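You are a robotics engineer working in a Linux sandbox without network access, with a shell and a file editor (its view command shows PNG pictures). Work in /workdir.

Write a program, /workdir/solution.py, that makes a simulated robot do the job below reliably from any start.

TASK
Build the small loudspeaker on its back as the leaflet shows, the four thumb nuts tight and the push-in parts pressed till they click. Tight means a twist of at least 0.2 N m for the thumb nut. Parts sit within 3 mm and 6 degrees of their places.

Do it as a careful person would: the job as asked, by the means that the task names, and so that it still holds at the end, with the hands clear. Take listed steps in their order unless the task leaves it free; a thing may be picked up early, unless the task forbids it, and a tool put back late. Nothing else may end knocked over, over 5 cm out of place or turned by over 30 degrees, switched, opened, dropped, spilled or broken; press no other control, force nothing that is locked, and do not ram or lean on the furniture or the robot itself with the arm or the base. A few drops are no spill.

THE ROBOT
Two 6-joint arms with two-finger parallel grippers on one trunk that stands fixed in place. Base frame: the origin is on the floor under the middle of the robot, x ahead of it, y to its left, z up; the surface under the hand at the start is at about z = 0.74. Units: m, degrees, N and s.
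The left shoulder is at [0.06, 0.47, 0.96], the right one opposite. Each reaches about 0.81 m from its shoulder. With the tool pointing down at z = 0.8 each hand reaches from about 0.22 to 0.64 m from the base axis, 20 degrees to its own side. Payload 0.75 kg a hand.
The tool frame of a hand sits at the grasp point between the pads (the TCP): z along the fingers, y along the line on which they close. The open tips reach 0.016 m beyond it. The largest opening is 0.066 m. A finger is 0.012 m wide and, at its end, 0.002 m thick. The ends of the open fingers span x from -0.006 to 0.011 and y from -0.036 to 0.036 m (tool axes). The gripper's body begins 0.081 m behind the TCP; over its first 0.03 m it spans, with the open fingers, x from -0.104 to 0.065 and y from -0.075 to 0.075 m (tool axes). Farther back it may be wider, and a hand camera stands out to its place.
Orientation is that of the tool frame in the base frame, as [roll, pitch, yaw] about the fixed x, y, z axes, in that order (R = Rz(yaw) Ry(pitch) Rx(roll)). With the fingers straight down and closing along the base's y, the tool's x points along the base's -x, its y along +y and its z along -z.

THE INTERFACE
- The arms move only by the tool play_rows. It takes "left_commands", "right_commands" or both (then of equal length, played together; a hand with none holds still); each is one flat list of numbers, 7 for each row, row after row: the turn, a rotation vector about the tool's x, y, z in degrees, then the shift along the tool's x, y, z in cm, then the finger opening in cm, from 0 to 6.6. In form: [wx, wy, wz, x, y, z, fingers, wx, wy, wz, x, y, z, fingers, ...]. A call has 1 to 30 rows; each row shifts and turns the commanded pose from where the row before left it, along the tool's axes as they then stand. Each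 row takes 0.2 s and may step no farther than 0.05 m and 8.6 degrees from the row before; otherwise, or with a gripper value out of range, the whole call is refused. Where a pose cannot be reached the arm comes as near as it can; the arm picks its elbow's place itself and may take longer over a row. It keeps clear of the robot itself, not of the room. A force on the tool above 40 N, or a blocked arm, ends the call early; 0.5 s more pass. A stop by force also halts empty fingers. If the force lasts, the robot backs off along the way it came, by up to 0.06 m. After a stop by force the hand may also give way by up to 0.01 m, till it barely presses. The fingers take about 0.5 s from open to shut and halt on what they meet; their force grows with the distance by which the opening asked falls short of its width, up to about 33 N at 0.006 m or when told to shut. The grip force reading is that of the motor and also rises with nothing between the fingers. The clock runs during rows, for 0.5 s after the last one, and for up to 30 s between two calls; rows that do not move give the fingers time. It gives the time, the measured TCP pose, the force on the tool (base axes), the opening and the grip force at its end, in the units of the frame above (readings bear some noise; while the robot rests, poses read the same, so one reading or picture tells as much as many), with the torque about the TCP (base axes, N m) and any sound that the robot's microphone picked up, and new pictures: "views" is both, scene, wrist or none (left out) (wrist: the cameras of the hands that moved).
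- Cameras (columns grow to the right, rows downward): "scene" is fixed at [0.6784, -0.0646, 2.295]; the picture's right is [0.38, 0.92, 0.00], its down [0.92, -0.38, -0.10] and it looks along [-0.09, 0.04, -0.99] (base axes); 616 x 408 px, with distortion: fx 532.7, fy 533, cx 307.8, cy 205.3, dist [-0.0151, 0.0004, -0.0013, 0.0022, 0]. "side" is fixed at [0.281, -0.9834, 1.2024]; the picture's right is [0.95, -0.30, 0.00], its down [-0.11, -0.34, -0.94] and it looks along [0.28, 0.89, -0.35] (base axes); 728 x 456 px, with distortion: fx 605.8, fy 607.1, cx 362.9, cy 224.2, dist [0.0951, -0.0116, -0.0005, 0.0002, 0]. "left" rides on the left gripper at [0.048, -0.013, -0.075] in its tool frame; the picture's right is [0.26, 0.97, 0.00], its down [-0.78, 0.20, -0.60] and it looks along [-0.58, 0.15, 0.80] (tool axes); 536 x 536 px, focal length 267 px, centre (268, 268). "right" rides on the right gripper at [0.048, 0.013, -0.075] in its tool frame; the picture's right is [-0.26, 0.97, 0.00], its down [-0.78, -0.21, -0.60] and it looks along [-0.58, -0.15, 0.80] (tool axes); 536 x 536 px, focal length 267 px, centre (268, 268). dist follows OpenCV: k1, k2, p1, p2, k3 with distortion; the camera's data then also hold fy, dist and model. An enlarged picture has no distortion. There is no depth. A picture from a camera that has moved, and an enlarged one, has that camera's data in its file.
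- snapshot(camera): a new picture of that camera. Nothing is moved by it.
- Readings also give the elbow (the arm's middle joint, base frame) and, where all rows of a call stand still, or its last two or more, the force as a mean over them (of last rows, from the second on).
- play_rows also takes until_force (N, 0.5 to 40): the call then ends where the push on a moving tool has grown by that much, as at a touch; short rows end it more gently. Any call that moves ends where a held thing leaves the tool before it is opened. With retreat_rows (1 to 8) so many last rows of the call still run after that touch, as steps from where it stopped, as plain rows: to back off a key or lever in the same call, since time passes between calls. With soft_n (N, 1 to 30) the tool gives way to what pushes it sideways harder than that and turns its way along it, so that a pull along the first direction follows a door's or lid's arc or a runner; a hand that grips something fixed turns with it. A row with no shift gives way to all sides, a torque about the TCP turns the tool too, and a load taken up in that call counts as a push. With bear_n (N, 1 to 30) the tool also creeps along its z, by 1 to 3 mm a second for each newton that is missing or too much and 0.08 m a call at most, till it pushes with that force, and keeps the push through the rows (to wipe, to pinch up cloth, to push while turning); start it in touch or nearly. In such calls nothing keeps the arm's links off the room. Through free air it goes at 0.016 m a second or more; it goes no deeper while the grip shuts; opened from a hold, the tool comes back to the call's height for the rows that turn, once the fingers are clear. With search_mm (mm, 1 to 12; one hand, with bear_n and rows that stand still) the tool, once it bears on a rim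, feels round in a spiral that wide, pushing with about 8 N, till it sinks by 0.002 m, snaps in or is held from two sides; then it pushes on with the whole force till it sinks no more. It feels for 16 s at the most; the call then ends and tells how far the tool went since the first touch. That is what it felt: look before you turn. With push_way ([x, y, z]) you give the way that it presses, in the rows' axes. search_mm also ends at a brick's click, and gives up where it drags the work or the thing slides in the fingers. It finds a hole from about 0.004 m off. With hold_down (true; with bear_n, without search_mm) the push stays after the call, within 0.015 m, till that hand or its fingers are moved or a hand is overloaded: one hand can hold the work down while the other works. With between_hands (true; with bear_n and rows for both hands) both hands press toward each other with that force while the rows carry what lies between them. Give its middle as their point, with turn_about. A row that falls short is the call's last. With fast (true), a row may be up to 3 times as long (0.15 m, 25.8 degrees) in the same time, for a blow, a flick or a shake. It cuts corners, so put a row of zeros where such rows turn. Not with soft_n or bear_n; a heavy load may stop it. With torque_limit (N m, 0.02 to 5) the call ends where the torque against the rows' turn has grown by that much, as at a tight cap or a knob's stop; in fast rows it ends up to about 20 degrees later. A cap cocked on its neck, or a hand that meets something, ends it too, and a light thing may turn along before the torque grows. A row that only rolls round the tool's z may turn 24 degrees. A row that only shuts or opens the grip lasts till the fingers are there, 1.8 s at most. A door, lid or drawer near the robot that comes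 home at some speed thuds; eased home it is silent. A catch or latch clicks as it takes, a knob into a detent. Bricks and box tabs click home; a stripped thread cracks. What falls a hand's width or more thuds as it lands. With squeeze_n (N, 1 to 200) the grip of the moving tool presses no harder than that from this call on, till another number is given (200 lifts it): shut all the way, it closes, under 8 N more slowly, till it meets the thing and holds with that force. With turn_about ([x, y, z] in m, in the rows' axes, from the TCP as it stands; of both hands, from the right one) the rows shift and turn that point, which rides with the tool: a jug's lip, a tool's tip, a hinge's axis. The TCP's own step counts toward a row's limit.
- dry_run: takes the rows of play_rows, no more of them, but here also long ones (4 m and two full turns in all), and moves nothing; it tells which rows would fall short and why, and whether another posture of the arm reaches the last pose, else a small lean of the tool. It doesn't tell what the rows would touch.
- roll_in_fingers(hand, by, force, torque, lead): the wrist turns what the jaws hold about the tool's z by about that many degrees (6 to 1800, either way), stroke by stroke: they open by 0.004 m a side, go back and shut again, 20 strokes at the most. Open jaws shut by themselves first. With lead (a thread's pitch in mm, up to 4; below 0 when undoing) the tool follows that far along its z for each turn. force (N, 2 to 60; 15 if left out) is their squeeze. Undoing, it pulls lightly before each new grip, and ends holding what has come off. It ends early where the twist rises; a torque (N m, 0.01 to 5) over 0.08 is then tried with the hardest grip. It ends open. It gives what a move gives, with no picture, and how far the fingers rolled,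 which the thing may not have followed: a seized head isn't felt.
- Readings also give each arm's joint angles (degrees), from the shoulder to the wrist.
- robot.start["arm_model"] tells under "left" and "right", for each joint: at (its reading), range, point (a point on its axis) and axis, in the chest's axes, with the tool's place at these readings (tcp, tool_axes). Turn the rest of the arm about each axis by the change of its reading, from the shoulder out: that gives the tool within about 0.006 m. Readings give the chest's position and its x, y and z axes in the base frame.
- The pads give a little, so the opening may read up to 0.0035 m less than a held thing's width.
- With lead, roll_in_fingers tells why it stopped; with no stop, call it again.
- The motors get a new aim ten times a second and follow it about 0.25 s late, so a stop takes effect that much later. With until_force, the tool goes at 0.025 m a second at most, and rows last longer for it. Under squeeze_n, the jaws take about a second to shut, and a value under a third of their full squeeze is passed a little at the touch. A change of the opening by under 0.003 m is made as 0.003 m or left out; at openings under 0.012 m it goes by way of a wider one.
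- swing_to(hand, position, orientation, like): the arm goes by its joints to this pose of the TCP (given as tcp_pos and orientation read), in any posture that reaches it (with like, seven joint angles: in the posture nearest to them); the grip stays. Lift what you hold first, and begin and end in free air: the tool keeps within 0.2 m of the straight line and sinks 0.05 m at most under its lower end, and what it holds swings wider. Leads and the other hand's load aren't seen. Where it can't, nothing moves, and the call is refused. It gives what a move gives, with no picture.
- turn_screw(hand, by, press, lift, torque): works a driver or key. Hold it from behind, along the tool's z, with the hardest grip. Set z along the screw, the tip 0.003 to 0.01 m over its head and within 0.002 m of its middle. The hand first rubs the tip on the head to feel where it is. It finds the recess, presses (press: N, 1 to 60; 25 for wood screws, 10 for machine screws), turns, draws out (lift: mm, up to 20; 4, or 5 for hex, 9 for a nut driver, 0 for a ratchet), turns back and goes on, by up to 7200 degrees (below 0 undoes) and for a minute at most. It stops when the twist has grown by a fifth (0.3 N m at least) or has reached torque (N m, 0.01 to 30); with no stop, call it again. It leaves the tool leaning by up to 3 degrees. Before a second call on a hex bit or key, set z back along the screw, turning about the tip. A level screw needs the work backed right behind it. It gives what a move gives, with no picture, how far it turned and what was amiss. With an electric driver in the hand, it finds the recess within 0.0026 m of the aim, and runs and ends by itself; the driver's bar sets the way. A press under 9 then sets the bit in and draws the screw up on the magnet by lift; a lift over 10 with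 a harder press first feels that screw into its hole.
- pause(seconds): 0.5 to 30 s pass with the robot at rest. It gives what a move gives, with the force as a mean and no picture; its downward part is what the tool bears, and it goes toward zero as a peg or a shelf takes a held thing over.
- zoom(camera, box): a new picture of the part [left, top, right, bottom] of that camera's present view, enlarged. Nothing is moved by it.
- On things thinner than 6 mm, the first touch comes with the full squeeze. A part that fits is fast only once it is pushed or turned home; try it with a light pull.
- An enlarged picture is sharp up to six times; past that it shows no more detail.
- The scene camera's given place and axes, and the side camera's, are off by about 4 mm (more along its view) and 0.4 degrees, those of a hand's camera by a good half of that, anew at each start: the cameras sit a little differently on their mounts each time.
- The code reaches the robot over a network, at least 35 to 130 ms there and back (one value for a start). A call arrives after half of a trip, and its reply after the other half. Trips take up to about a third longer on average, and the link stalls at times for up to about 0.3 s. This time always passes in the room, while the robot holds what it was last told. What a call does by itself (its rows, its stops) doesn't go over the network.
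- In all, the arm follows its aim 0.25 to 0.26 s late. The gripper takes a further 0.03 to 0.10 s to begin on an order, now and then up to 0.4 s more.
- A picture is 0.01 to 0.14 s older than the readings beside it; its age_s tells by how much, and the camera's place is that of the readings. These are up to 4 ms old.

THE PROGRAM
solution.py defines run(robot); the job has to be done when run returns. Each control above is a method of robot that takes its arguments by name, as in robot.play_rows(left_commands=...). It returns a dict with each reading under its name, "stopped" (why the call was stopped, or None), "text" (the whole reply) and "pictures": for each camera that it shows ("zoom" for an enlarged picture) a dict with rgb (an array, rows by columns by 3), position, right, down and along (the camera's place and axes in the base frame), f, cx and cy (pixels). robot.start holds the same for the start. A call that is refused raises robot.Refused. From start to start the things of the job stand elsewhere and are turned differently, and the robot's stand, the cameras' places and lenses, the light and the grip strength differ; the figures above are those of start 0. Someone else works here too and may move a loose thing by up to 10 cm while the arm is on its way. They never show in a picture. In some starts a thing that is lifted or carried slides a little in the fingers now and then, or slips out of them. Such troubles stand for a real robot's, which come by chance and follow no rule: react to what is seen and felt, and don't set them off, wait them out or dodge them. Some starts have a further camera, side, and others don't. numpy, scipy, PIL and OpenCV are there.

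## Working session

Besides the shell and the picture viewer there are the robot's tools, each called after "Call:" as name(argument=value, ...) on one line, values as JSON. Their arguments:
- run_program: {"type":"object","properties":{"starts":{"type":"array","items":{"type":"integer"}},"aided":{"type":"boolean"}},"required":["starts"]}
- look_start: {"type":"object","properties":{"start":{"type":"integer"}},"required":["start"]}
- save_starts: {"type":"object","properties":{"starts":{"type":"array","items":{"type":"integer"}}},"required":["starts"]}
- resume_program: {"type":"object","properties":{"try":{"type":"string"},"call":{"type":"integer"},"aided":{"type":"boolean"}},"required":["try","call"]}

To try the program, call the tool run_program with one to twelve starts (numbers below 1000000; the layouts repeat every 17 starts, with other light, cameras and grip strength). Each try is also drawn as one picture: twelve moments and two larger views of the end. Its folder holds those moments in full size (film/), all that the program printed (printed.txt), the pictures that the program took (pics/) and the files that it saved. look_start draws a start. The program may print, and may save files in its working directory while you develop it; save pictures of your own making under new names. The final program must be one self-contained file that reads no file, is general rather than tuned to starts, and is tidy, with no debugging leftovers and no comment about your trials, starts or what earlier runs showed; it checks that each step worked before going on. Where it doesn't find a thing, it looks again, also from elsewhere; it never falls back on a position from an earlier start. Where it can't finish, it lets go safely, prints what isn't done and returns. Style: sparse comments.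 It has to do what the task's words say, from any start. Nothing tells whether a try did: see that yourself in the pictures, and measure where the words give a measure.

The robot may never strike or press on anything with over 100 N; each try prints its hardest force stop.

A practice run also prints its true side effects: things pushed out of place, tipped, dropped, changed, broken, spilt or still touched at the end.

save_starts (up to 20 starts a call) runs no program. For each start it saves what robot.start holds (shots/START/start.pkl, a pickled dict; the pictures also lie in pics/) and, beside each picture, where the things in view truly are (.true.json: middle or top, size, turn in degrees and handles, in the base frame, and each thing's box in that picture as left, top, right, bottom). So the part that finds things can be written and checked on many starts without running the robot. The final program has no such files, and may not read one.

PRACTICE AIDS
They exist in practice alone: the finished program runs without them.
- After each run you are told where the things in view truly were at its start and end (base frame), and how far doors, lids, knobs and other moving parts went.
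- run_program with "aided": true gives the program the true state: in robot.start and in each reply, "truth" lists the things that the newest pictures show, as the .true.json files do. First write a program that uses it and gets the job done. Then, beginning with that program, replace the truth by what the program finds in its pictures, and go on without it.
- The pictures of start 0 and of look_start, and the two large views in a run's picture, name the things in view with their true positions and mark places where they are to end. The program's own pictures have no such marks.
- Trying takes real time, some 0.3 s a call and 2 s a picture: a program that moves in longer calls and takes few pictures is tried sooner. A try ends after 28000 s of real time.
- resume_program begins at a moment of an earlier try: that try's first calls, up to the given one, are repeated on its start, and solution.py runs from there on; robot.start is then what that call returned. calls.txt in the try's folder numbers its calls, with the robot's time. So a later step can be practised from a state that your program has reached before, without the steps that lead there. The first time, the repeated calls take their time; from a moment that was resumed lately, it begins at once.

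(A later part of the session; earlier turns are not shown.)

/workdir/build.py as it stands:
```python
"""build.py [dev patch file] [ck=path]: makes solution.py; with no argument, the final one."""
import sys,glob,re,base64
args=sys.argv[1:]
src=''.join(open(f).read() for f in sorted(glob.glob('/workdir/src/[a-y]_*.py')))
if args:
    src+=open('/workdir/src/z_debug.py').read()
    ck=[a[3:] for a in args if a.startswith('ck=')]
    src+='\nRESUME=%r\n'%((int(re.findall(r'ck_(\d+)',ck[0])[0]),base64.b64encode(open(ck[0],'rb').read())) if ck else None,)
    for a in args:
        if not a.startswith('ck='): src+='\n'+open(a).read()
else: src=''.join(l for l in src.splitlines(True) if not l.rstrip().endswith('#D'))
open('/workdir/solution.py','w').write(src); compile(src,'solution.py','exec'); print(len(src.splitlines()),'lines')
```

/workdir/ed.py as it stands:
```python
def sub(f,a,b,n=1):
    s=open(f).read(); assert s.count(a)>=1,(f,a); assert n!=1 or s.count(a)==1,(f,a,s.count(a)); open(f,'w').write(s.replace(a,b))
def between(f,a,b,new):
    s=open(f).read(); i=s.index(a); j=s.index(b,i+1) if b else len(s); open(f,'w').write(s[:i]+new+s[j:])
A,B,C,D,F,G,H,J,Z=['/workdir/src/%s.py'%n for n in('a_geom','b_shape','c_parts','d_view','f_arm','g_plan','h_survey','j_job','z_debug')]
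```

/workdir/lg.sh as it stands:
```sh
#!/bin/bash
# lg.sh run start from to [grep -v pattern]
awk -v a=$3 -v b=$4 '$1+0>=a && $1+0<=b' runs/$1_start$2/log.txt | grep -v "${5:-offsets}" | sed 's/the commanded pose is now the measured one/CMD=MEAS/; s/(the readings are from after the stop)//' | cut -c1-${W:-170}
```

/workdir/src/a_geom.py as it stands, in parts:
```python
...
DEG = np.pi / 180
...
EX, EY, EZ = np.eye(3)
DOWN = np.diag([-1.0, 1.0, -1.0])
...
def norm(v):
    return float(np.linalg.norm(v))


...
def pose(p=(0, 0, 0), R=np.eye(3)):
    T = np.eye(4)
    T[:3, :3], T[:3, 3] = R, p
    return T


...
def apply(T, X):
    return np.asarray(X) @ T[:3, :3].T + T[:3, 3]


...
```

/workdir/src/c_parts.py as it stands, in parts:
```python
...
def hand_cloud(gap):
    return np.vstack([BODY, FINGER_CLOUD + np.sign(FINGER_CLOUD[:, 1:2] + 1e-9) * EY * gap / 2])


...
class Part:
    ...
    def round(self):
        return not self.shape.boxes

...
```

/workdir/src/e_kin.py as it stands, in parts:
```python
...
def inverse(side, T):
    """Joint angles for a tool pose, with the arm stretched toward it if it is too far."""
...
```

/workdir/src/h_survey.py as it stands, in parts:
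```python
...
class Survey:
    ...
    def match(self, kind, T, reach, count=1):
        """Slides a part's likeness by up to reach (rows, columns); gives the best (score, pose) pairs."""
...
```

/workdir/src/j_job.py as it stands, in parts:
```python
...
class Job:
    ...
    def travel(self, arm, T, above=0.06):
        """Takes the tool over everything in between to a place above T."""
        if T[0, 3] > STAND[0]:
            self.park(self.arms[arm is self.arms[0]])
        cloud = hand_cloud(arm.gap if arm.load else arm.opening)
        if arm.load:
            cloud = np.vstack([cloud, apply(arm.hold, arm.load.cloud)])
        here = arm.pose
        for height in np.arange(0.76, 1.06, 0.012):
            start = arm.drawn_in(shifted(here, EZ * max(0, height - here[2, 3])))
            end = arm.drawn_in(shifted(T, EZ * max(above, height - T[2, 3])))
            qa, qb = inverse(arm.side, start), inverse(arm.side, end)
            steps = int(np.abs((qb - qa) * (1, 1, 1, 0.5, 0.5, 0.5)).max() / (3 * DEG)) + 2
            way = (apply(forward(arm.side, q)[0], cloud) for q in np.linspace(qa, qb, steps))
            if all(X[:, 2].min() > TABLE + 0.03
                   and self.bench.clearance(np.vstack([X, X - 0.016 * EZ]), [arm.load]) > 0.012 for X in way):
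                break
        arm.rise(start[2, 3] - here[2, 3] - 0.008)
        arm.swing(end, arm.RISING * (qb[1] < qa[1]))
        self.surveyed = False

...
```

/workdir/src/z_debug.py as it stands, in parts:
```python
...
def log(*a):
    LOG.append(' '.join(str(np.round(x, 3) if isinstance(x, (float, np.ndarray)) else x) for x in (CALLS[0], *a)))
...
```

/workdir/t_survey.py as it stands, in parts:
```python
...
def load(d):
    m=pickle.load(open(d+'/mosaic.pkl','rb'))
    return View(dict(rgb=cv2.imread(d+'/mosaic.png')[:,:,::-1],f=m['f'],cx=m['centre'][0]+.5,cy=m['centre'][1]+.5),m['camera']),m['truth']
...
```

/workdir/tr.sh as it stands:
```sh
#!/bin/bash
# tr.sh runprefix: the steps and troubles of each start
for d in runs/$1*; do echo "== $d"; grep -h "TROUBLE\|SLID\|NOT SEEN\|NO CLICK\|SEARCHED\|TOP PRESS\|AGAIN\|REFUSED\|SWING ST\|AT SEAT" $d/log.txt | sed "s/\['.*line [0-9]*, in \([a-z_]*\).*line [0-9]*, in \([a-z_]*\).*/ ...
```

```bash
cd /workdir && cat > t77.py <<'E'
import glob,re,numpy as np,collections
out=[]
for d in sorted(glob.glob('runs/03[89]_*')+glob.glob('runs/04*')):
    L=open(d+'/log.txt').read().splitlines(); held=None; g0=None; gap=None; prev=None; pos=None
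    for l in L:
        m=re.match(r'\d+ GRIP (\w+) gap ([\d.]+)',l)
        if m: held,g0=m[1],float(m[2])
        m=re.match(r'\d+ call (\w) [\d.]+ \[([^\]]*)\] ([\d.-]+)',l)
        if m: gap=float(m[3]); prev,pos=pos,np.array(m[2].split(),float); side=m[1]
        m=re.match(r'(\d+) swing \[([^\]]*)\] \[([^\]]*)\] lead ([\d.-]+) r ([\d.]+)',l)
        if m and prev is not None and np.linalg.norm(prev-pos)>30 and float(m[2].split()[2])<-15:
            out.append((held,d[5:],m[1],side,prev.round(),pos.round(),m[2],m[3],m[5]))
for o in sorted(out,key=lambda o:o[0])[:60]: print(*o)
E
python3 t77.py
```

```text
baffle 038_start145 185 r [ 531. -404.  867.] [292.  51. 875.] 0.6 -2.8 -19.1 -1.8 0.5 -0.6 0.566
baffle 039_start156 183 r [ 590. -334.  854.] [295.  34. 868.] 0.9 -3.3 -23.5 -2.3 1.1 -0.4 0.556
baffle 040_start156 155 r [ 590. -334.  853.] [295.  33. 867.] 0.0 -2.8 -23.3 -2.2 0.9 -0.2 0.554
baffle 040_start168 224 r [ 514. -125.  880.] [303.  44. 870.] -0.7 -3.3 -25.4 -2.4 1.3 0.1 0.564
baffle 040_start173 161 r [ 586. -334.  852.] [300.  33. 868.] 1.0 -3.5 -23.9 -2.3 1.0 -0.3 0.557
baffle 041_start190 172 r [ 588. -333.  852.] [300.  32. 867.] 0.7 -3.5 -23.4 -2.1 1.1 -0.3 0.556
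knob 039_start155 675 l [517. 228. 806.] [294. -53. 879.] -1.0 3.6 -25.0 2.4 1.1 -0.1 0.575
nut 039_start152 377 r [ 395. -206.  810.] [447.  59. 784.] -6.6 -8.0 -37.3 -2.5 2.7 0.2 0.664
nut 040_start164 336 r [ 431. -213.  808.] [449.  62. 786.] -6.6 -8.0 -37.7 -2.5 2.4 0.4 0.663
nut 040_start168 251 r [ 405. -273.  806.] [450.  66. 790.] -5.4 -7.2 -28.9 -2.2 2.0 0.2 0.666
nut 040_start168 354 r [ 458. -348.  806.] [450.  63. 782.] -7.0 -8.3 -37.8 -2.6 2.5 0.4 0.665
tweeter 038_start143 436 l [564. 296. 852.] [295. -21. 880.] -1.2 4.4 -28.4 2.8 1.4 -0.3 0.549
tweeter 038_start150 428 l [514. 220. 866.] [287. -14. 887.] -0.6 3.6 -22.4 2.3 1.0 -0.4 0.532
tweeter 039_start160 440 l [564. 296. 851.] [296. -22. 883.] -0.5 4.3 -24.0 2.3 1.3 -0.2 0.55
tweeter 040_start167 474 l [516. 223. 866.] [285. -14. 890.] -0.8 3.0 -21.7 2.2 1.0 -0.3 0.529
tweeter 040_start174 454 l [563. 342. 850.] [292. -17. 880.] -1.0 4.2 -27.4 2.9 1.4 -0.3 0.535
vent 038_start142 573 l [534. 412. 834.] [342. -10. 913.] 0.1 3.2 -15.2 1.8 1.0 0.3 0.555
vent 038_start150 541 l [584. 458. 806.] [561. 388. 835.] -6.4 -1.2 -25.5 -0.0 2.8 -0.3 0.507
vent 038_start150 556 l [563. 369. 837.] [337.   8. 918.] -0.3 3.5 -18.4 1.8 1.2 0.5 0.535
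vent 040_start167 608 l [562. 433. 835.] [336.   7. 919.] -0.3 3.8 -16.5 1.9 0.9 0.4 0.536
vent 041_start182 598 l [474. 150. 877.] [352.  13. 908.] -0.5 2.1 -20.1 1.8 1.2 0.4 0.54
```

```bash
cd /workdir && cat > t78.py <<'E'
from dev import *
import re
out=[]
for d in sorted(glob.glob('runs/03[89]_*')+glob.glob('runs/04*')):
    L=open(d+'/log.txt').read().splitlines(); held=None; g0=None; gap=None; prev=None; pos=None; inst=False
    for l in L:
        if ' INSTALL ' in l: inst=True
        if ' RELAY ' in l or 'CHECKPOINT' in l: inst=False
        m=re.match(r'\d+ call (\w) [\d.]+ \[([^\]]*)\] ([\d.-]+)',l)
        if m: gap=float(m[3]); prev,pos=pos,np.array(m[2].split(),float); side={'l':'left','r':'right'}[m[1]]
        m=re.match(r'(\d+) swing \[([^\]]*)\] \[([^\]]*)\] lead ([\d.-]+) r ([\d.]+)',l)
        if m and inst and prev is not None and np.linalg.norm(prev-pos)>30 and float(m[5])>.45 and abs(pos[1]-prev[1])<480 and prev[0]>200 and pos[0]>200:
            e=np.array(m[2].split(),float)
            qa=inverse(side,pose(prev/1000,DOWN))/DEG; qb=inverse(side,pose((pos-e)/1000,DOWN))/DEG
            out.append((qb[1]-qa[1],qb[2]-qa[2],float(m[4])!=0,e[2]))
A=np.array(out)
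for lead in (0,1):
  for lo,hi in ((-90,-6),(-6,-3),(-3,0),(0,2),(2,4),(4,6),(6,9),(9,14),(14,90)):
    s=A[(A[:,2]==lead)&(A[:,0]>=lo)&(A[:,0]<hi)]
    if len(s): print(lead,lo,hi,len(s),np.percentile(s[:,3],[0,10,50,90,100]).round(0))
print(A[A[:,3]<-15].round(1))
E
python3 t78.py
```

```text
0 -6 -3 3 [-7. -7. -7. -7. -7.]
0 -3 0 7 [-9. -9. -7. -6. -6.]
0 0 2 27 [-28. -24.  -7.  -4.  -2.]
0 2 4 34 [-27. -22.  -8.  -6.  -1.]
0 4 6 20 [-10.  -8.  -7.  -5.  -1.]
0 6 9 30 [-14.  -9.  -7.  -1.   7.]
0 9 14 31 [-25. -10.  -8.  -4.  -2.]
0 14 90 119 [-19.  -9.  -7.  -0.   8.]
1 -90 -6 112 [-1.  3.  4.  6. 14.]
1 -6 -3 42 [-1. -0.  4.  6. 14.]
1 -3 0 35 [-0.  0.  2.  6.  6.]
[[ 13.6 -43.5   0.  -15.2]
 [  1.1 -13.    0.  -28.4]
 [ 21.7 -45.    0.  -19.1]
 [  2.4 -12.8   0.  -22.4]
 [  1.4 -22.1   0.  -18.4]
 [ 10.8 -39.8   0.  -25. ]
 [  1.3  -9.8   0.  -23.5]
 [  1.4 -13.6   0.  -24. ]
 [  1.1  -9.3   0.  -23.3]
 [  1.6 -12.    0.  -21.7]
 [  3.4 -26.    0.  -16.5]
 [  0.4  -3.7   0.  -25.4]
 [  2.6 -12.6   0.  -23.9]
 [  2.5 -15.8   0.  -27.4]
 [  3.  -15.3   0.  -20.1]
 [  2.1 -11.3   0.  -23.4]]
```

```bash
cd /workdir && python3 - <<'E'
from ed import *
sub(J, """        cloud = hand_cloud(arm.gap if arm.load else arm.opening)
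        if arm.load:
            cloud = np.vstack([cloud, apply(arm.hold, arm.load.cloud)])
        here = arm.pose
""", """        here, cloud, droop = arm.pose, hand_cloud(arm.opening), 0.016
        if arm.load:
            cloud, droop = np.vstack([hand_cloud(arm.gap), apply(arm.hold, arm.load.cloud)]), 0.028
""")
sub(J, "np.vstack([X, X - 0.016 * EZ])", "np.vstack([X, X - droop * EZ])")
E
sed -n '/def travel/,/self.surveyed = False/p' src/j_job.py; python3 smoke.py 1 15 | cut -c1-200; python3 build.py x0.py
```

```text
    def travel(self, arm, T, above=0.06):
        """Takes the tool over everything in between to a place above T."""
        if T[0, 3] > STAND[0]:
            self.park(self.arms[arm is self.arms[0]])
        here, cloud, droop = arm.pose, hand_cloud(arm.opening), 0.016
        if arm.load:
            cloud, droop = np.vstack([hand_cloud(arm.gap), apply(arm.hold, arm.load.cloud)]), 0.028
        for height in np.arange(0.76, 1.06, 0.012):
            start = arm.drawn_in(shifted(here, EZ * max(0, height - here[2, 3])))
            end = arm.drawn_in(shifted(T, EZ * max(above, height - T[2, 3])))
            qa, qb = inverse(arm.side, start), inverse(arm.side, end)
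            steps = int(np.abs((qb - qa) * (1, 1, 1, 0.5, 0.5, 0.5)).max() / (3 * DEG)) + 2
            way = (apply(forward(arm.side, q)[0], cloud) for q in np.linspace(qa, qb, steps))
            if all(X[:, 2].min() > TABLE + 0.03
                   and self.bench.clearance(np.vstack([X, X - droop * EZ]), [arm.load]) > 0.012 for X in way):
                break
        arm.rise(start[2, 3] - here[2, 3] - 0.008)
        arm.swing(end, arm.RISING * (qb[1] < qa[1]))
        self.surveyed = False
troubles 0 cpu 20
1 time 904 calls 540 pics 114


troubles 0 cpu 20
15 time 905 calls 539 pics 114


2202 lines
```

Call:
run_program(starts=[186,187,188,189,191,192,193,194,195,196,201,202], aided=true)

```text
start 186: the program ran to its end; ended at 1049 s after 614 calls; force stops 0; side effects: none; picture: runs/042_start186/film.png
truly, at the start (base frame, m): speaker cabinet middle [0.561, 0.004, 0.785], turned -1.0 degrees; damping block middle [0.724, 0.32, 0.752], turned -11.0 degrees; damping block middle [0.634, 0.256, 0.752], turned -93.0 degrees; speaker baffle middle [0.636, -0.426, 0.764], turned -141.0 degrees; crossover board middle [0.645, 0.157, 0.752], turned 168.0 degrees; thumb nut middle [0.391, -0.121, 0.747], turned -30.0 degrees; thumb nut middle [0.38, 0.073, 0.747], turned -75.0 degrees; thumb nut middle [0.423, -0.415, 0.747], turned 98.0 degrees; thumb nut middle [0.385, -0.208, 0.747], turned -170.0 degrees; woofer middle [0.477, 0.177, 0.775], turned -17.0 degrees; tweeter middle [0.354, 0.178, 0.756], turned -2.0 degrees; bass vent middle [0.524, 0.391, 0.755], turned -2.0 degrees; bass vent middle [0.379, 0.406, 0.755], turned -28.0 degrees; level knob middle [0.442, -0.36, 0.749], turned -79.0 degrees
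truly, at the end (base frame, m): speaker cabinet middle [0.296, 0.05, 0.785], turned -97.0 degrees; damping block middle [0.327, 0.097, 0.762], turned -97.0 degrees; damping block middle [0.279, 0.104, 0.762], turned -98.0 degrees; speaker baffle middle [0.297, 0.05, 0.824], turned -97.0 degrees; thumb nut middle [0.345, -0.071, 0.831], turned 100.0 degrees; thumb nut middle [0.247, 0.172, 0.831], turned 45.0 degrees; thumb nut middle [0.218, -0.054, 0.831], turned -142.0 degrees; thumb nut middle [0.374, 0.155, 0.831], turned -35.0 degrees; woofer middle [0.303, 0.099, 0.815], turned -85.0 degrees; tweeter middle [0.289, -0.008, 0.818], turned -171.0 degrees; bass vent middle [0.243, 0.027, 0.808], turned 106.0 degrees; bass vent middle [0.342, 0.014, 0.808], turned -62.0 degrees; level knob middle [0.283, -0.057, 0.836], turned -117.0 degrees
troubles 0 cpu 81

start 187: the program ran to its end; ended at 1173 s after 668 calls; force stops 0; side effects: none; picture: runs/042_start187/film.png
truly, at the start (base frame, m): speaker cabinet middle [0.601, -0.062, 0.785], turned 175.0 degrees; damping block middle [0.555, 0.399, 0.752], turned 102.0 degrees; damping block middle [0.694, 0.346, 0.752], turned -21.0 degrees; speaker baffle middle [0.671, -0.322, 0.756], turned -149.0 degrees; crossover board middle [0.714, 0.238, 0.752], turned 103.0 degrees; thumb nut middle [0.48, -0.25, 0.747], turned -178.0 degrees; thumb nut middle [0.404, -0.08, 0.747], turned 170.0 degrees; thumb nut middle [0.475, -0.394, 0.747], turned -180.0 degrees; thumb nut middle [0.372, -0.026, 0.747], turned -150.0 degrees; woofer middle [0.488, 0.252, 0.775], turned -1.0 degrees; tweeter middle [0.514, 0.142, 0.756], turned 87.0 degrees; bass vent middle [0.603, 0.153, 0.755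], turned -173.0 degrees; bass vent middle [0.38, 0.346, 0.755], turned -105.0 degrees; level knob middle [0.41, -0.268, 0.749], turned 12.0 degrees
truly, at the end (base frame, m): speaker cabinet middle [0.296, 0.052, 0.785], turned -92.0 degrees; damping block middle [0.274, 0.102, 0.762], turned 87.0 degrees; damping block middle [0.322, 0.101, 0.762], turned 88.0 degrees; speaker baffle middle [0.297, 0.052, 0.824], turned -92.0 degrees; crossover board middle [0.293, -0.02, 0.769], turned -92.0 degrees; thumb nut middle [0.228, -0.06, 0.831], turned -54.0 degrees; thumb nut middle [0.236, 0.168, 0.831], turned -62.0 degrees; thumb nut middle [0.356, -0.065, 0.831], turned -54.0 degrees; thumb nut middle [0.364, 0.163, 0.831], turned 7.0 degrees; woofer middle [0.299, 0.102, 0.815], turned -107.0 degrees; tweeter middle [0.295, -0.006, 0.818], turned 87.0 degrees; bass vent middle [0.346, 0.02, 0.808], turned -172.0 degrees; bass vent middle [0.246, 0.024, 0.808], turned -67.0 degrees; level knob middle [0.293, -0.056, 0.836], turned 68.0 degrees
troubles 1 cpu 114

start 188: the program ran to its end; ended at 1141 s after 673 calls; force stops 0; side effects: none; picture: runs/042_start188/film.png
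truly, at the start (base frame, m): speaker cabinet middle [0.416, -0.154, 0.785], turned -174.0 degrees; damping block middle [0.647, -0.074, 0.752], turned -49.0 degrees; damping block middle [0.563, 0.009, 0.752], turned -76.0 degrees; speaker baffle middle [0.765, -0.413, 0.763], turned 154.0 degrees; crossover board middle [0.661, 0.114, 0.752], turned 125.0 degrees; thumb nut middle [0.59, -0.541, 0.747], turned 21.0 degrees; thumb nut middle [0.437, -0.358, 0.747], turned -43.0 degrees; thumb nut middle [0.399, -0.308, 0.747], turned 98.0 degrees; thumb nut middle [0.314, -0.357, 0.747], turned 64.0 degrees; woofer middle [0.362, 0.126, 0.775], turned -42.0 degrees; tweeter middle [0.526, 0.151, 0.756], turned -110.0 degrees; bass vent middle [0.505, 0.489, 0.755], turned -136.0 degrees; bass vent middle [0.5, 0.239, 0.755], turned 34.0 degrees; level knob middle [0.403, 0.015, 0.749], turned 5.0 degrees; baffle rest middle [0.73, -0.357, 0.747], turned -91.0 degrees
truly, at the end (base frame, m): speaker cabinet middle [0.297, -0.008, 0.785], turned 89.0 degrees; damping block middle [0.274, -0.058, 0.762], turned -91.0 degrees; speaker baffle middle [0.297, -0.008, 0.824], turned 89.0 degrees; crossover board middle [0.299, 0.064, 0.769], turned 88.0 degrees; thumb nut middle [0.363, 0.105, 0.831], turned -1.0 degrees; thumb nut middle [0.231, -0.12, 0.831], turned -120.0 degrees; thumb nut middle [0.359, -0.123, 0.831], turned -17.0 degrees; thumb nut middle [0.236, 0.108, 0.831], turned 126.0 degrees; woofer middle [0.296, -0.058, 0.815], turned -24.0 degrees; tweeter middle [0.298, 0.05, 0.818], turned 145.0 degrees; bass vent middle [0.248, 0.023, 0.808], turned 11.0 degrees; bass vent middle [0.348, 0.021, 0.808], turned -160.0 degrees; level knob middle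 [0.299, 0.1, 0.836], turned -35.0 degrees
troubles 4 cpu 134

start 189: the program ran to its end; ended at 1148 s after 656 calls; force stops 0; side effects: none; picture: runs/042_start189/film.png
truly, at the start (base frame, m): speaker cabinet middle [0.553, 0.13, 0.785], turned -89.0 degrees; damping block middle [0.643, 0.482, 0.752], turned 80.0 degrees; damping block middle [0.552, 0.481, 0.752], turned -90.0 degrees; speaker baffle middle [0.685, -0.295, 0.765], turned 152.0 degrees; crossover board middle [0.762, 0.532, 0.752], turned 159.0 degrees; thumb nut middle [0.405, 0.064, 0.747], turned 64.0 degrees; thumb nut middle [0.407, -0.102, 0.747], turned 131.0 degrees; thumb nut middle [0.515, -0.053, 0.747], turned -22.0 degrees; thumb nut middle [0.372, -0.218, 0.747], turned -135.0 degrees; woofer middle [0.635, 0.373, 0.775], turned 174.0 degrees; tweeter middle [0.521, 0.338, 0.756], turned 14.0 degrees; bass vent middle [0.47, 0.493, 0.755], turned 139.0 degrees; bass vent middle [0.427, 0.368, 0.755], turned 5.0 degrees; level knob middle [0.685, 0.154, 0.749], turned 3.0 degrees; baffle rest middle [0.651, -0.196, 0.747], turned -97.0 degrees
truly, at the end (base frame, m): speaker cabinet middle [0.29, 0.057, 0.785], turned -90.0 degrees; damping block middle [0.267, 0.107, 0.762], turned -90.0 degrees; speaker baffle middle [0.289, 0.056, 0.824], turned -90.0 degrees; crossover board middle [0.29, -0.015, 0.769], turned -90.0 degrees; thumb nut middle [0.226, 0.171, 0.831], turned -177.0 degrees; thumb nut middle [0.354, -0.058, 0.831], turned -105.0 degrees; thumb nut middle [0.354, 0.17, 0.831], turned -41.0 degrees; thumb nut middle [0.226, -0.057, 0.831], turned -9.0 degrees; woofer middle [0.289, 0.106, 0.815], turned -36.0 degrees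; tweeter middle [0.289, -0.002, 0.818], turned 164.0 degrees; bass vent middle [0.239, 0.026, 0.808], turned -131.0 degrees; bass vent middle [0.339, 0.026, 0.808], turned 23.0 degrees; level knob middle [0.289, -0.052, 0.836], turned 133.0 degrees
troubles 2 cpu 118

start 191: the program ran to its end; ended at 1071 s after 633 calls; force stops 1, the hardest at 58 N; side effects: none; picture: runs/042_start191/film.png
truly, at the start (base frame, m): speaker cabinet middle [0.565, -0.08, 0.785], turned -87.0 degrees; damping block middle [0.463, 0.235, 0.752], turned 83.0 degrees; damping block middle [0.619, 0.351, 0.752], turned -48.0 degrees; speaker baffle middle [0.609, -0.576, 0.752], turned 146.0 degrees; crossover board middle [0.494, 0.147, 0.752], turned -154.0 degrees; thumb nut middle [0.46, -0.264, 0.747], turned -83.0 degrees; thumb nut middle [0.38, -0.186, 0.747], turned 78.0 degrees; thumb nut middle [0.581, -0.259, 0.747], turned 27.0 degrees; thumb nut middle [0.47, -0.327, 0.747], turned 32.0 degrees; woofer middle [0.466, 0.479, 0.775], turned 28.0 degrees; tweeter middle [0.748, 0.288, 0.756], turned 0.0 degrees; bass vent middle [0.356, 0.032, 0.755], turned 175.0 degrees; bass vent middle [0.338, 0.172, 0.755], turned 40.0 degrees; level knob middle [0.44, -0.023, 0.749], turned 58.0 degrees
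truly, at the end (base frame, m): speaker cabinet middle [0.307, 0.044, 0.785], turned -99.0 degrees; damping block middle [0.291, 0.097, 0.762], turned 82.0 degrees; damping block middle [0.338, 0.089, 0.762], turned 81.0 degrees; speaker baffle middle [0.306, 0.043, 0.824], turned -99.0 degrees; crossover board middle [0.296, -0.027, 0.769], turned -99.0 degrees; thumb nut middle [0.353, -0.078, 0.831], turned 35.0 degrees; thumb nut middle [0.261, 0.166, 0.831], turned 126.0 degrees; thumb nut middle [0.387, 0.147, 0.831], turned -152.0 degrees; thumb nut middle [0.226, -0.059, 0.831], turned 149.0 degrees; woofer middle [0.314, 0.093, 0.815], turned 20.0 degrees; tweeter middle [0.297, -0.014, 0.818], turned -159.0 degrees; bass vent middle [0.351, 0.006, 0.808], turned 134.0 degrees; bass vent middle [0.252, 0.021, 0.808], turned -48.0 degrees; level knob middle [0.29, -0.064, 0.836], turned 11.0 degrees
troubles 2 cpu 100

start 192: the program ran to its end; ended at 1016 s after 562 calls; force stops 0; side effects: none; picture: runs/042_start192/film.png
truly, at the start (base frame, m): speaker cabinet middle [0.559, 0.089, 0.785], turned -3.0 degrees; damping block middle [0.61, 0.443, 0.752], turned 150.0 degrees; damping block middle [0.435, 0.443, 0.752], turned 100.0 degrees; speaker baffle middle [0.638, -0.397, 0.763], turned -7.0 degrees; crossover board middle [0.557, 0.237, 0.752], turned -38.0 degrees; thumb nut middle [0.336, 0.078, 0.747], turned 91.0 degrees; thumb nut middle [0.314, -0.307, 0.747], turned -79.0 degrees; thumb nut middle [0.287, -0.074, 0.747], turned 151.0 degrees; thumb nut middle [0.332, -0.232, 0.747], turned -95.0 degrees; woofer middle [0.415, 0.27, 0.775], turned 36.0 degrees; tweeter middle [0.529, 0.518, 0.756],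 turned -62.0 degrees; bass vent middle [0.632, 0.325, 0.755], turned -13.0 degrees; bass vent middle [0.361, 0.152, 0.755], turned 73.0 degrees; level knob middle [0.526, -0.212, 0.749], turned -49.0 degrees; baffle rest middle [0.688, -0.277, 0.747], turned -97.0 degrees
truly, at the end (base frame, m): speaker cabinet middle [0.3, 0.044, 0.785], turned -92.0 degrees; damping block middle [0.325, 0.093, 0.762], turned -92.0 degrees; damping block middle [0.277, 0.096, 0.762], turned 89.0 degrees; speaker baffle middle [0.3, 0.043, 0.824], turned -92.0 degrees; thumb nut middle [0.239, 0.16, 0.831], turned 149.0 degrees; thumb nut middle [0.232, -0.068, 0.831], turned 33.0 degrees; thumb nut middle [0.36, -0.072, 0.831], turned 159.0 degrees; thumb nut middle [0.367, 0.156, 0.831], turned -7.0 degrees; woofer middle [0.302, 0.093, 0.815], turned -40.0 degrees; tweeter middle [0.299, -0.015, 0.818], turned -19.0 degrees; bass vent middle [0.349, 0.011, 0.808], turned 156.0 degrees; bass vent middle [0.249, 0.015, 0.808], turned -24.0 degrees; level knob middle [0.297, -0.065, 0.836], turned -96.0 degrees
troubles 1 cpu 94

start 193: the program ran to its end; ended at 976 s after 538 calls; force stops 0; side effects: none; picture: runs/042_start193/film.png
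truly, at the start (base frame, m): speaker cabinet middle [0.5, -0.014, 0.785], turned -2.0 degrees; damping block middle [0.397, 0.242, 0.752], turned 48.0 degrees; damping block middle [0.345, 0.473, 0.752], turned 117.0 degrees; speaker baffle middle [0.706, -0.426, 0.762], turned -43.0 degrees; crossover board middle [0.287, 0.114, 0.752], turned 8.0 degrees; thumb nut middle [0.492, -0.177, 0.747], turned 50.0 degrees; thumb nut middle [0.312, -0.208, 0.747], turned -142.0 degrees; thumb nut middle [0.645, -0.157, 0.747], turned -9.0 degrees; thumb nut middle [0.637, -0.356, 0.747], turned 93.0 degrees; woofer middle [0.518, 0.187, 0.775], turned -79.0 degrees; tweeter middle [0.621, 0.497, 0.756], turned -84.0 degrees; bass vent middle [0.61, 0.326, 0.755], turned 65.0 degrees; bass vent middle [0.544, 0.434, 0.755], turned -125.0 degrees; level knob middle [0.559, -0.178, 0.749], turned 74.0 degrees
truly, at the end (base frame, m): speaker cabinet middle [0.294, 0.048, 0.785], turned -92.0 degrees; damping block middle [0.272, 0.099, 0.762], turned -91.0 degrees; damping block middle [0.319, 0.098, 0.762], turned -92.0 degrees; speaker baffle middle [0.294, 0.047, 0.824], turned -92.0 degrees; crossover board middle [0.292, -0.024, 0.769], turned -92.0 degrees; thumb nut middle [0.354, -0.068, 0.831], turned 156.0 degrees; thumb nut middle [0.233, 0.163, 0.831], turned -20.0 degrees; thumb nut middle [0.361, 0.16, 0.831], turned 52.0 degrees; thumb nut middle [0.226, -0.064, 0.831], turned 163.0 degrees; woofer middle [0.295, 0.097, 0.815], turned 115.0 degrees; tweeter middle [0.292, -0.011, 0.818], turned 53.0 degrees; bass vent middle [0.243, 0.018, 0.808], turned -177.0 degrees; bass vent middle [0.343, 0.015, 0.808], turned -166.0 degrees; level knob middle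 [0.29, -0.061, 0.836], turned -119.0 degrees
troubles 0 cpu 81

start 194: the program ran to its end; ended at 1115 s after 660 calls; force stops 0; side effects: none; picture: runs/042_start194/film.png
truly, at the start (base frame, m): speaker cabinet middle [0.55, 0.016, 0.785], turned 169.0 degrees; damping block middle [0.596, 0.488, 0.752], turned 62.0 degrees; damping block middle [0.383, 0.215, 0.752], turned -12.0 degrees; speaker baffle middle [0.518, -0.472, 0.766], turned -17.0 degrees; crossover board middle [0.642, 0.186, 0.752], turned -132.0 degrees; thumb nut middle [0.517, -0.2, 0.747], turned -91.0 degrees; thumb nut middle [0.322, -0.081, 0.747], turned -80.0 degrees; thumb nut middle [0.428, -0.156, 0.747], turned 35.0 degrees; woofer middle [0.412, 0.402, 0.775], turned -21.0 degrees; tweeter middle [0.569, 0.298, 0.756], turned 84.0 degrees; bass vent middle [0.665, 0.355, 0.755], turned 165.0 degrees; bass vent middle [0.347, 0.146, 0.755], turned -174.0 degrees; level knob middle [0.648, -0.137, 0.749], turned -5.0 degrees
truly, at the end (base frame, m): speaker cabinet middle [0.301, 0.026, 0.785], turned -94.0 degrees; damping block middle [0.328, 0.075, 0.762], turned -93.0 degrees; damping block middle [0.28, 0.077, 0.762], turned 87.0 degrees; speaker baffle middle [0.301, 0.026, 0.824], turned -94.0 degrees; thumb nut middle [0.23, -0.084, 0.831], turned 25.0 degrees; thumb nut middle [0.244, 0.143, 0.831], turned 52.0 degrees; thumb nut middle [0.372, 0.135, 0.831], turned -111.0 degrees; thumb nut middle [0.358, -0.092, 0.831], turned -140.0 degrees; woofer middle [0.304, 0.076, 0.815], turned -10.0 degrees; tweeter middle [0.298, -0.032, 0.818], turned 51.0 degrees; bass vent middle [0.349, -0.007, 0.808], turned 94.0 degrees;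 bass vent middle [0.249, -0.001, 0.808], turned 124.0 degrees; level knob middle [0.295, -0.082, 0.836], turned -142.0 degrees
troubles 2 cpu 115

start 195: the program ran to its end; ended at 983 s after 566 calls; force stops 0; side effects: none; picture: runs/042_start195/film.png
truly, at the start (base frame, m): speaker cabinet middle [0.562, 0.142, 0.785], turned 2.0 degrees; damping block middle [0.33, 0.181, 0.752], turned -14.0 degrees; damping block middle [0.622, 0.626, 0.752], turned -65.0 degrees; speaker baffle middle [0.587, -0.273, 0.765], turned 163.0 degrees; crossover board middle [0.623, 0.46, 0.752], turned 143.0 degrees; thumb nut middle [0.372, -0.16, 0.747], turned 96.0 degrees; thumb nut middle [0.463, -0.088, 0.747], turned 171.0 degrees; thumb nut middle [0.414, -0.033, 0.747], turned -180.0 degrees; woofer middle [0.372, 0.373, 0.775], turned 86.0 degrees; tweeter middle [0.488, 0.513, 0.756], turned -29.0 degrees; bass vent middle [0.656, 0.374, 0.755], turned 11.0 degrees; bass vent middle [0.521, 0.33, 0.755], turned 80.0 degrees; level knob middle [0.58, -0.031, 0.749], turned -36.0 degrees
truly, at the end (base frame, m): speaker cabinet middle [0.301, 0.044, 0.785], turned -93.0 degrees; damping block middle [0.279, 0.096, 0.762], turned -93.0 degrees; damping block middle [0.327, 0.094, 0.762], turned 88.0 degrees; speaker baffle middle [0.301, 0.043, 0.824], turned -93.0 degrees; crossover board middle [0.297, -0.028, 0.769], turned -92.0 degrees; thumb nut middle [0.231, -0.067, 0.831], turned -149.0 degrees; thumb nut middle [0.37, 0.154, 0.831], turned 6.0 degrees; thumb nut middle [0.359, -0.073, 0.831], turned -118.0 degrees; thumb nut middle [0.242, 0.16, 0.831], turned -59.0 degrees; woofer middle [0.303, 0.093, 0.815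], turned 113.0 degrees; tweeter middle [0.298, -0.015, 0.818], turned -17.0 degrees; bass vent middle [0.35, 0.01, 0.808], turned -158.0 degrees; bass vent middle [0.25, 0.015, 0.808], turned 19.0 degrees; level knob middle [0.296, -0.065, 0.836], turned -10.0 degrees
troubles 0 cpu 82

start 196: the program ran to its end; ended at 1202 s after 652 calls; force stops 0; side effects: none; picture: runs/042_start196/film.png
truly, at the start (base frame, m): speaker cabinet middle [0.399, -0.079, 0.785], turned 85.0 degrees; damping block middle [0.394, 0.107, 0.752], turned -69.0 degrees; damping block middle [0.519, 0.455, 0.752], turned 46.0 degrees; speaker baffle middle [0.695, -0.46, 0.765], turned 69.0 degrees; crossover board middle [0.571, 0.258, 0.752], turned -22.0 degrees; thumb nut middle [0.555, -0.074, 0.747], turned 54.0 degrees; thumb nut middle [0.513, -0.283, 0.747], turned 57.0 degrees; thumb nut middle [0.357, -0.319, 0.747], turned 135.0 degrees; thumb nut middle [0.382, -0.488, 0.747], turned 175.0 degrees; woofer middle [0.606, 0.043, 0.775], turned -156.0 degrees; tweeter middle [0.64, 0.46, 0.756], turned 1.0 degrees; bass vent middle [0.734, 0.394, 0.755], turned 175.0 degrees; bass vent middle [0.313, 0.211, 0.755], turned 2.0 degrees; level knob middle [0.614, -0.103, 0.749], turned 90.0 degrees
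truly, at the end (base frame, m): speaker cabinet middle [0.291, 0.031, 0.785], turned 90.0 degrees; damping block middle [0.315, -0.019, 0.762], turned -89.0 degrees; speaker baffle middle [0.291, 0.031, 0.824], turned 90.0 degrees; crossover board middle [0.29, 0.103, 0.769], turned 90.0 degrees; thumb nut middle [0.226, 0.145, 0.831], turned 0.0 degrees; thumb nut middle [0.227, -0.083, 0.831], turned -56.0 degrees; thumb nut middle [0.355, -0.083, 0.831], turned 22.0 degrees; thumb nut middle [0.354, 0.145, 0.831], turned -3.0 degrees; woofer middle [0.291, -0.019, 0.815], turned -55.0 degrees; tweeter middle [0.29, 0.089, 0.818], turned 149.0 degrees; bass vent middle [0.24, 0.061, 0.808], turned -157.0 degrees; bass vent middle [0.34, 0.061, 0.808], turned 144.0 degrees; level knob middle [0.29, 0.139, 0.836], turned -92.0 degrees
troubles 1 cpu 123

start 201: the program ran to its end; ended at 1019 s after 581 calls; force stops 0; side effects: none; picture: runs/042_start201/film.png
truly, at the start (base frame, m): speaker cabinet middle [0.518, -0.071, 0.785], turned -88.0 degrees; damping block middle [0.515, 0.299, 0.752], turned 79.0 degrees; damping block middle [0.615, 0.293, 0.752], turned -178.0 degrees; speaker baffle middle [0.548, -0.36, 0.76], turned 11.0 degrees; crossover board middle [0.481, 0.194, 0.752], turned -19.0 degrees; thumb nut middle [0.54, -0.26, 0.747], turned 77.0 degrees; thumb nut middle [0.328, -0.091, 0.747], turned -169.0 degrees; thumb nut middle [0.669, -0.143, 0.747], turned -130.0 degrees; thumb nut middle [0.335, -0.297, 0.747], turned 163.0 degrees; woofer middle [0.345, 0.274, 0.775], turned -83.0 degrees; tweeter middle [0.612, 0.174, 0.756], turned 100.0 degrees; bass vent middle [0.719, 0.346, 0.755], turned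 -120.0 degrees; bass vent middle [0.37, 0.386, 0.755], turned -73.0 degrees; level knob middle [0.407, -0.074, 0.749], turned -137.0 degrees
truly, at the end (base frame, m): speaker cabinet middle [0.294, 0.039, 0.785], turned -93.0 degrees; damping block middle [0.272, 0.09, 0.762], turned 87.0 degrees; damping block middle [0.32, 0.087, 0.762], turned -93.0 degrees; speaker baffle middle [0.293, 0.038, 0.824], turned -93.0 degrees; crossover board middle [0.29, -0.033, 0.769], turned -93.0 degrees; thumb nut middle [0.223, -0.072, 0.831], turned -168.0 degrees; thumb nut middle [0.236, 0.156, 0.831], turned -99.0 degrees; thumb nut middle [0.364, 0.149, 0.831], turned -38.0 degrees; thumb nut middle [0.351, -0.079, 0.831], turned -67.0 degrees; woofer middle [0.296, 0.088, 0.815], turned -40.0 degrees; tweeter middle [0.29, -0.02, 0.818], turned -83.0 degrees; bass vent middle [0.342, 0.005, 0.808], turned 154.0 degrees; bass vent middle [0.242, 0.01, 0.808], turned 31.0 degrees; level knob middle [0.287, -0.07, 0.836], turned -168.0 degrees
troubles 0 cpu 78

start 202: the program ran to its end; ended at 1165 s after 678 calls; force stops 1, the hardest at 40 N; side effects: none; picture: runs/042_start202/film.png
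truly, at the start (base frame, m): speaker cabinet middle [0.524, -0.092, 0.785], turned -11.0 degrees; damping block middle [0.346, 0.25, 0.752], turned 64.0 degrees; damping block middle [0.646, 0.228, 0.752], turned -88.0 degrees; speaker baffle middle [0.762, -0.404, 0.761], turned 28.0 degrees; crossover board middle [0.484, 0.333, 0.752], turned -70.0 degrees; thumb nut middle [0.513, -0.368, 0.747], turned 12.0 degrees; thumb nut middle [0.449, -0.35, 0.747], turned -96.0 degrees; thumb nut middle [0.4, -0.276, 0.747], turned 86.0 degrees; thumb nut middle [0.488, -0.418, 0.747], turned 52.0 degrees; woofer middle [0.357, 0.125, 0.775], turned -174.0 degrees; tweeter middle [0.543, 0.077, 0.756], turned 97.0 degrees; bass vent middle [0.608, 0.461, 0.755], turned -113.0 degrees; bass vent middle [0.729, 0.44, 0.755], turned 106.0 degrees; level knob middle [0.562, -0.362, 0.749], turned 7.0 degrees
truly, at the end (base frame, m): speaker cabinet middle [0.313, 0.049, 0.785], turned -90.0 degrees; damping block middle [0.288, 0.1, 0.762], turned -90.0 degrees; damping block middle [0.336, 0.099, 0.762], turned 90.0 degrees; speaker baffle middle [0.313, 0.049, 0.824], turned -90.0 degrees; crossover board middle [0.312, -0.023, 0.769], turned -90.0 degrees; thumb nut middle [0.376, -0.066, 0.831], turned 148.0 degrees; thumb nut middle [0.377, 0.162, 0.831], turned 121.0 degrees; thumb nut middle [0.249, 0.163, 0.831], turned -81.0 degrees; thumb nut middle [0.248, -0.065, 0.831], turned -179.0 degrees; woofer middle [0.313, 0.099, 0.815], turned -128.0 degrees; tweeter middle [0.313, -0.009, 0.818], turned -128.0 degrees; bass vent middle [0.263, 0.019, 0.808], turned -67.0 degrees; bass vent middle [0.363, 0.019, 0.808], turned 158.0 degrees; level knob middle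 [0.312, -0.059, 0.836], turned 97.0 degrees
troubles 1 cpu 114
```

```bash
cd /workdir; W=130 ./tr.sh 042 | sed 's/[0-9]* SLID [^;]*;//g; s/[0-9]* REFUSED [^;]*;//g' | cut -c1-900; grep -c leant runs/042*/log.txt | grep -v ":0"; grep -n "passed its limit" runs/042*/log.txt | cut -c1-200; for d in runs/042_*; do echo -n "$(basename $d): "; awk '/hold woofer/{c=$1} /fit [0-9]+ baffle/{if($1==c) printf "%s/%s ", $6,$8}' $d/log.txt; echo; done | cut -c1-150
```

```text
== runs/042_start186

== runs/042_start187
113 !! the board slipped out of the fingers (send hear);
== runs/042_start188
42 !! the woofer is not where it was (relay take);108 !! the board slipped out of the fingers (swing_joints hear);375 !! the nut slipped out of the fingers (send hear);578 !! the vent is not where it was (fetch take);
== runs/042_start189
107 !! the board slipped out of the fingers (send hear);362 !! the nut slipped out of the fingers (swing_joints hear);
== runs/042_start191
179 !! the block is not where it was (fetch take);391 !! the fingers lost the nut (install tighten);406 AT SEAT nut 0.98 [0.5 1.3 1.9] [0.8 1.1 0.0];
== runs/042_start192
184 !! the baffle is not where it was (fetch take);440 TOP PRESSED -1.991;
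== runs/042_start193

== runs/042_start194
42 !! the vent is not where it was (relay take);316 !! the fingers lost the nut (install tighten);331 AT SEAT nut 0.941 [-1.1 -0.9 3.9] [0.5 1.7 -0.0];
== runs/042_start195

== runs/042_start196
444 !! the woofer slipped out of the fingers (send hear);
== runs/042_start201

== runs/042_start202
40 !! the woofer is not where it was (relay take);224 SWING STOPPED;
runs/042_start191/log.txt:219:99 call r 134.4 [ 360.7 -261.3  758.1] 31.9 [-2.7, -2.0, 0.1] 0.07 84.3 stops so far: 1, the hardest at 58 N stopped in row 1 (right hand): the force on the tool passed i
runs/042_start202/log.txt:589:224 call r 332.3 [373.5  10.6 865.7] 43.3 [-11.1, -19.1, -3.5] 0.0 23.3 stops so far: 1, the hardest at 40 N stopped (right hand): the force on the tool passed its limit 
042_start186: 0.97/29 0.86/73 0.78/95 0.77/97 
042_start187: 0.99/22 0.89/73 0.79/100 0.77/100 
042_start188: 0.94/16 0.83/72 0.71/96 0.79/90 0.74/100 
042_start189: 0.83/18 0.86/69 0.74/100 
042_start191: 1.0/42 0.88/68 0.81/102 
042_start192: 1.0/42 0.88/70 0.8/109 
042_start193: 0.87/15 0.91/70 0.81/99 
042_start194: 1.0/28 0.92/69 0.79/97 0.79/102 
042_start195: 1.0/43 0.88/75 0.77/98 
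042_start196: 1.0/44 0.98/94 0.94/88 0.94/98 0.96/89 0.95/97 
042_start201: 0.98/62 0.88/76 0.83/106 
042_start202: 1.0/24 0.9/67 0.78/101 0.79/101 
```

```bash
cd /workdir && W=150 ./lg.sh 042 191 380 393 "offsets\|fit \|TRUTH cab" | cut -c1-150; echo; W=150 ./lg.sh 042 194 305 318 "offsets\|fit \|TRUTH cab" | cut -c1-150; echo;  W=170 ./lg.sh 042 191 90 101 "offsets\|fit \|TRUTH cab" | cut -c1-170
```

```text
380 call l 627.9 [368.8 147.3 844.6] 39.8 [8.9, -8.2, -4.1] 0.0 156.5 stops so far: 1, the hardest at 58 N
380 err [-0.411  0.551  5.106] bias [0. 0. 0.]
381 call l 629.5 [368.  148.  846.2] 39.8 [2.4, -2.4, -5.0] 0.01 97.5 stops so far: 1, the hardest at 58 N
381 err [ 0.372 -0.173  3.483] bias [-0.205  0.275  2.043]
382 call l 631.0 [367.9 148.4 846.7] 39.8 [2.0, -1.3, -5.5] 0.05 156.6 stops so far: 1, the hardest at 58 N
382 err [ 0.438 -0.592  2.944] bias [-0.019  0.189  3.436]
383 call l 635.2 [367.7 149.3 847.4] 26.0 [-0.2, -0.8, -3.8] 0.03 -156.2 stops so far: 1, the hardest at 58 N
383 STROKE 314 313.187 False -0.03 26.0
384 call l 639.0 [368.2 148.1 849.1] 40.0 [2.9, -2.5, -4.1] 0.02 156.1 stops so far: 1, the hardest at 58 N
384 err [ 0.162 -0.301 -0.105] bias [ 0.199 -0.107  4.614]
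385 call l 643.2 [368.8 149.1 849.1] 25.5 [0.1, -0.5, -3.0] 0.1 -156.1 stops so far: 1, the hardest at 58 N
385 STROKE 627.187 313.029 False -0.1 25.5
386 call l 647.2 [369.2 148.1 850. ] 39.5 [-0.2, 0.3, -4.1] -0.01 156.1 stops so far: 1, the hardest at 58 N
386 err [-0.855 -0.297 -1.694] bias [ 0.28  -0.258  4.571]
387 call l 651.9 [370.  148.9 850.2] 25.5 [5.6, -3.5, -0.1] 0.06 -156.7 stops so far: 1, the hardest at 58 N
387 STROKE 940.216 313.721 False -0.06 25.5
388 call l 655.9 [369.9 146.4 850.6] 39.5 [2.4, -1.6, -3.2] 0.02 156.2 stops so far: 1, the hardest at 58 N
388 err [-1.538  1.441 -2.898] bias [-0.147 -0.406  3.894]
389 call l 660.0 [369.6 148.3 850.4] 25.1 [1.8, -1.2, 0.4] 0.04 -155.9 stops so far: 1, the hardest at 58 N
389 STROKE 1253.936 312.809 False -0.04 25.1
390 call l 663.9 [369.2 146.5 850.4] 40.0 [4.7, -4.7, -0.9] 0.02 156.9 stops so far: 1, the hardest at 58 N
390 err [-0.83   1.358 -3.374] bias [-0.916  0.314  2.735]
391 call l 667.5 [369.5 149.3 849.9] 0.0 [-2.8, 4.5, -1.2] 0.04 0.5 stops so far: 1, the hardest at 58 N stopped in row 9 (left hand): the held thing 
391 STROKE 1566.745 156.482 True -0.04 0.0
391 TROUBLE the fingers lost the nut ['Traceback (most recent call last):', '  File "solution.py", line 2082, in persist', '    return step(*args)', '
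392 call l 668.5 [369.2 148.8 849.9] 12.0 [3.2, -3.6, 3.8] 0.02 0.5 stops so far: 1, the hardest at 58 N
393 call l 669.7 [370.6 146.2 892. ] 12.0 [-0.3, 0.9, -6.5] -0.03 0.5 stops so far: 1, the hardest at 58 N
393 rise [1.8 -2.3 8.9] [-1.0 -0.8 0.0]

305 call r 487.4 [361.1 -89.2 843.5] 26.0 [1.8, 4.1, -2.2] -0.01 155.7
306 hold nut [ 2.6 -0.2 15.5] [ 0.02  -0.005 -1.   ]
306 MISS nut [-0.8 -0.6 4.5] [-0.8 2.9 51.0]
306 TRUTH nut [0.36, -0.08, 0.836] -64.0 0 [0.829, 0.843]
307 call r 492.0 [362.9 -86.1 842.1] 40.0 [4.3, 6.2, -4.0] -0.04 -156.2
307 err [-1.071 -0.242  5.123] bias [0. 0. 0.]
308 call r 493.6 [362.6 -86.6 844.1] 40.0 [6.7, 8.5, -5.0] 0.03 -97.4
308 err [-0.769  0.257  3.107] bias [-0.535 -0.121  2.049]
309 call r 495.2 [361.4 -86.5 844.7] 40.0 [2.0, 2.9, -5.5] 0.04 -156.3
309 err [0.436 0.164 2.52 ] bias [-0.92   0.008  3.292]
310 call r 499.5 [360.6 -87.  844.8] 26.2 [6.1, 7.9, -1.8] 0.08 156.1
310 STROKE 314 313.198 False -0.08 26.2
311 call r 503.7 [361.4 -86.7 846.1] 40.1 [3.4, 4.8, -3.3] 0.0 -156.0
311 err [0.441 0.366 0.421] bias [-0.702  0.09   4.3  ]
312 call r 508.3 [359.4 -86.5 846.1] 26.3 [-0.6, -1.2, -2.0] 0.05 156.6
312 STROKE 627.198 313.711 False -0.05 26.3
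313 call r 512.3 [361.1 -85.6 847.4] 40.3 [6.0, 8.2, -2.2] 0.03 -156.2
313 err [ 0.757 -0.739 -1.617] bias [-0.482  0.273  4.469]
314 call r 516.6 [359.5 -86.  848. ] 24.4 [-4.0, -4.3, -2.5] 0.01 156.2
314 STROKE 940.909 313.26 False -0.01 24.4
315 call r 521.0 [361.2 -85.6 848.1] 40.4 [3.5, 4.4, -1.6] -0.03 -156.2
315 err [ 0.651 -0.732 -3.02 ] bias [-0.103 -0.097  3.822]
316 call r 525.6 [362.4 -85.7 848.2] 17.9 [-1.9, -0.8, -0.6] 0.03 156.3
316 STROKE 1254.17 313.406 False -0.03 17.9
316 TROUBLE the fingers lost the nut ['Traceback (most recent call last):', '  File "solution.py", line 2082, in persist', '    return step(*args)', '
317 call r 526.5 [362.3 -85.8 848.3] 29.9 [2.4, 2.2, -2.2] -0.06 156.9
318 call r 527.7 [361.7 -86.3 883.1] 29.9 [-1.7, -2.1, -7.4] -0.04 156.9
318 rise [-0.7 -0.7 2.0] [0.2 -0.1 0.1]

90 call r 125.1 [ 383.  -193.4  757.1] 46.0 [1.0, 2.1, 4.8] -0.05 87.3
90 descend miss [0.1 0.6 -0.4] [0.0 -0.0 0.0] lead [-0.2 -0.3  0.1  0.  -0.2 -0.3]
91 call r 126.5 [ 382.7 -194.1  756.4] 25.4 [0.9, 1.4, 6.7] -0.05 87.3
91 GRIP nut gap 25.4 width 26.0
92 call r 127.7 [ 382.3 -194.   788.5] 25.4 [-0.3, -0.9, -7.1] -0.03 87.3
92 rise [-0.3 -0.1 -0.7] [-0.1 0.0 0.1]
93 hold nut [ 2.4 -0.4 16.7] [-0.    -0.005 -1.   ]
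94 call r 128.8 [ 367.9 -250.4  818.6] 25.4 [10.2, 8.0, -3.6] -0.07 82.6
94 swing [4.1 4.7 2.9] [0.1 -0.3 0.0] lead -5.6 r 0.38
95 SLID [-0.2 0.9 2.5] [2.7 -0.4 -0.0]
95 hold nut [ 3.7  0.5 14.8] [-0.028 -0.039 -0.999]
96 call r 131.0 [ 365.3 -256.2  767.7] 25.4 [3.3, 2.5, 4.4] -0.04 85.0
96 descend miss [1.2 0.2 1.2] [0.2 -0.0 -0.1] lead [-0.  -0.2  0.2 -0.2 -0.2 -0.1]
97 call r 132.6 [ 365.  -256.7  757.2] 25.4 [-2.0, -1.9, 17.7] 0.01 84.9
98 call r 133.6 [ 365.2 -256.8  757. ] 25.4 [-3.1, -3.0, 29.7] 0.01 84.9
99 call r 134.4 [ 360.7 -261.3  758.1] 31.9 [-2.7, -2.0, 0.1] 0.07 84.3 stops so far: 1, the hardest at 58 N stopped in row 1 (right hand): the force on the tool passed i
100 call r 135.6 [ 365.4 -257.6  788.8] 45.8 [-1.7, -0.9, -6.5] 0.07 84.3 stops so far: 1, the hardest at 58 N
100 rise [4.7 3.6 4.9] [0.8 -1.0 -0.4]
100 RELAY knob right tilt -10.0 pen 0.0 [ 0.44  -0.018  0.74 ] [-0. -0.  1.] [ 0.305 -0.215  0.74 ] [0. 0. 1.]
101 call r 137.6 [ 365.5 -257.   790.3] 35.7 [1.2, 1.8, -6.8] 0.02 84.2 stops so far: 1, the hardest at 58 N
```

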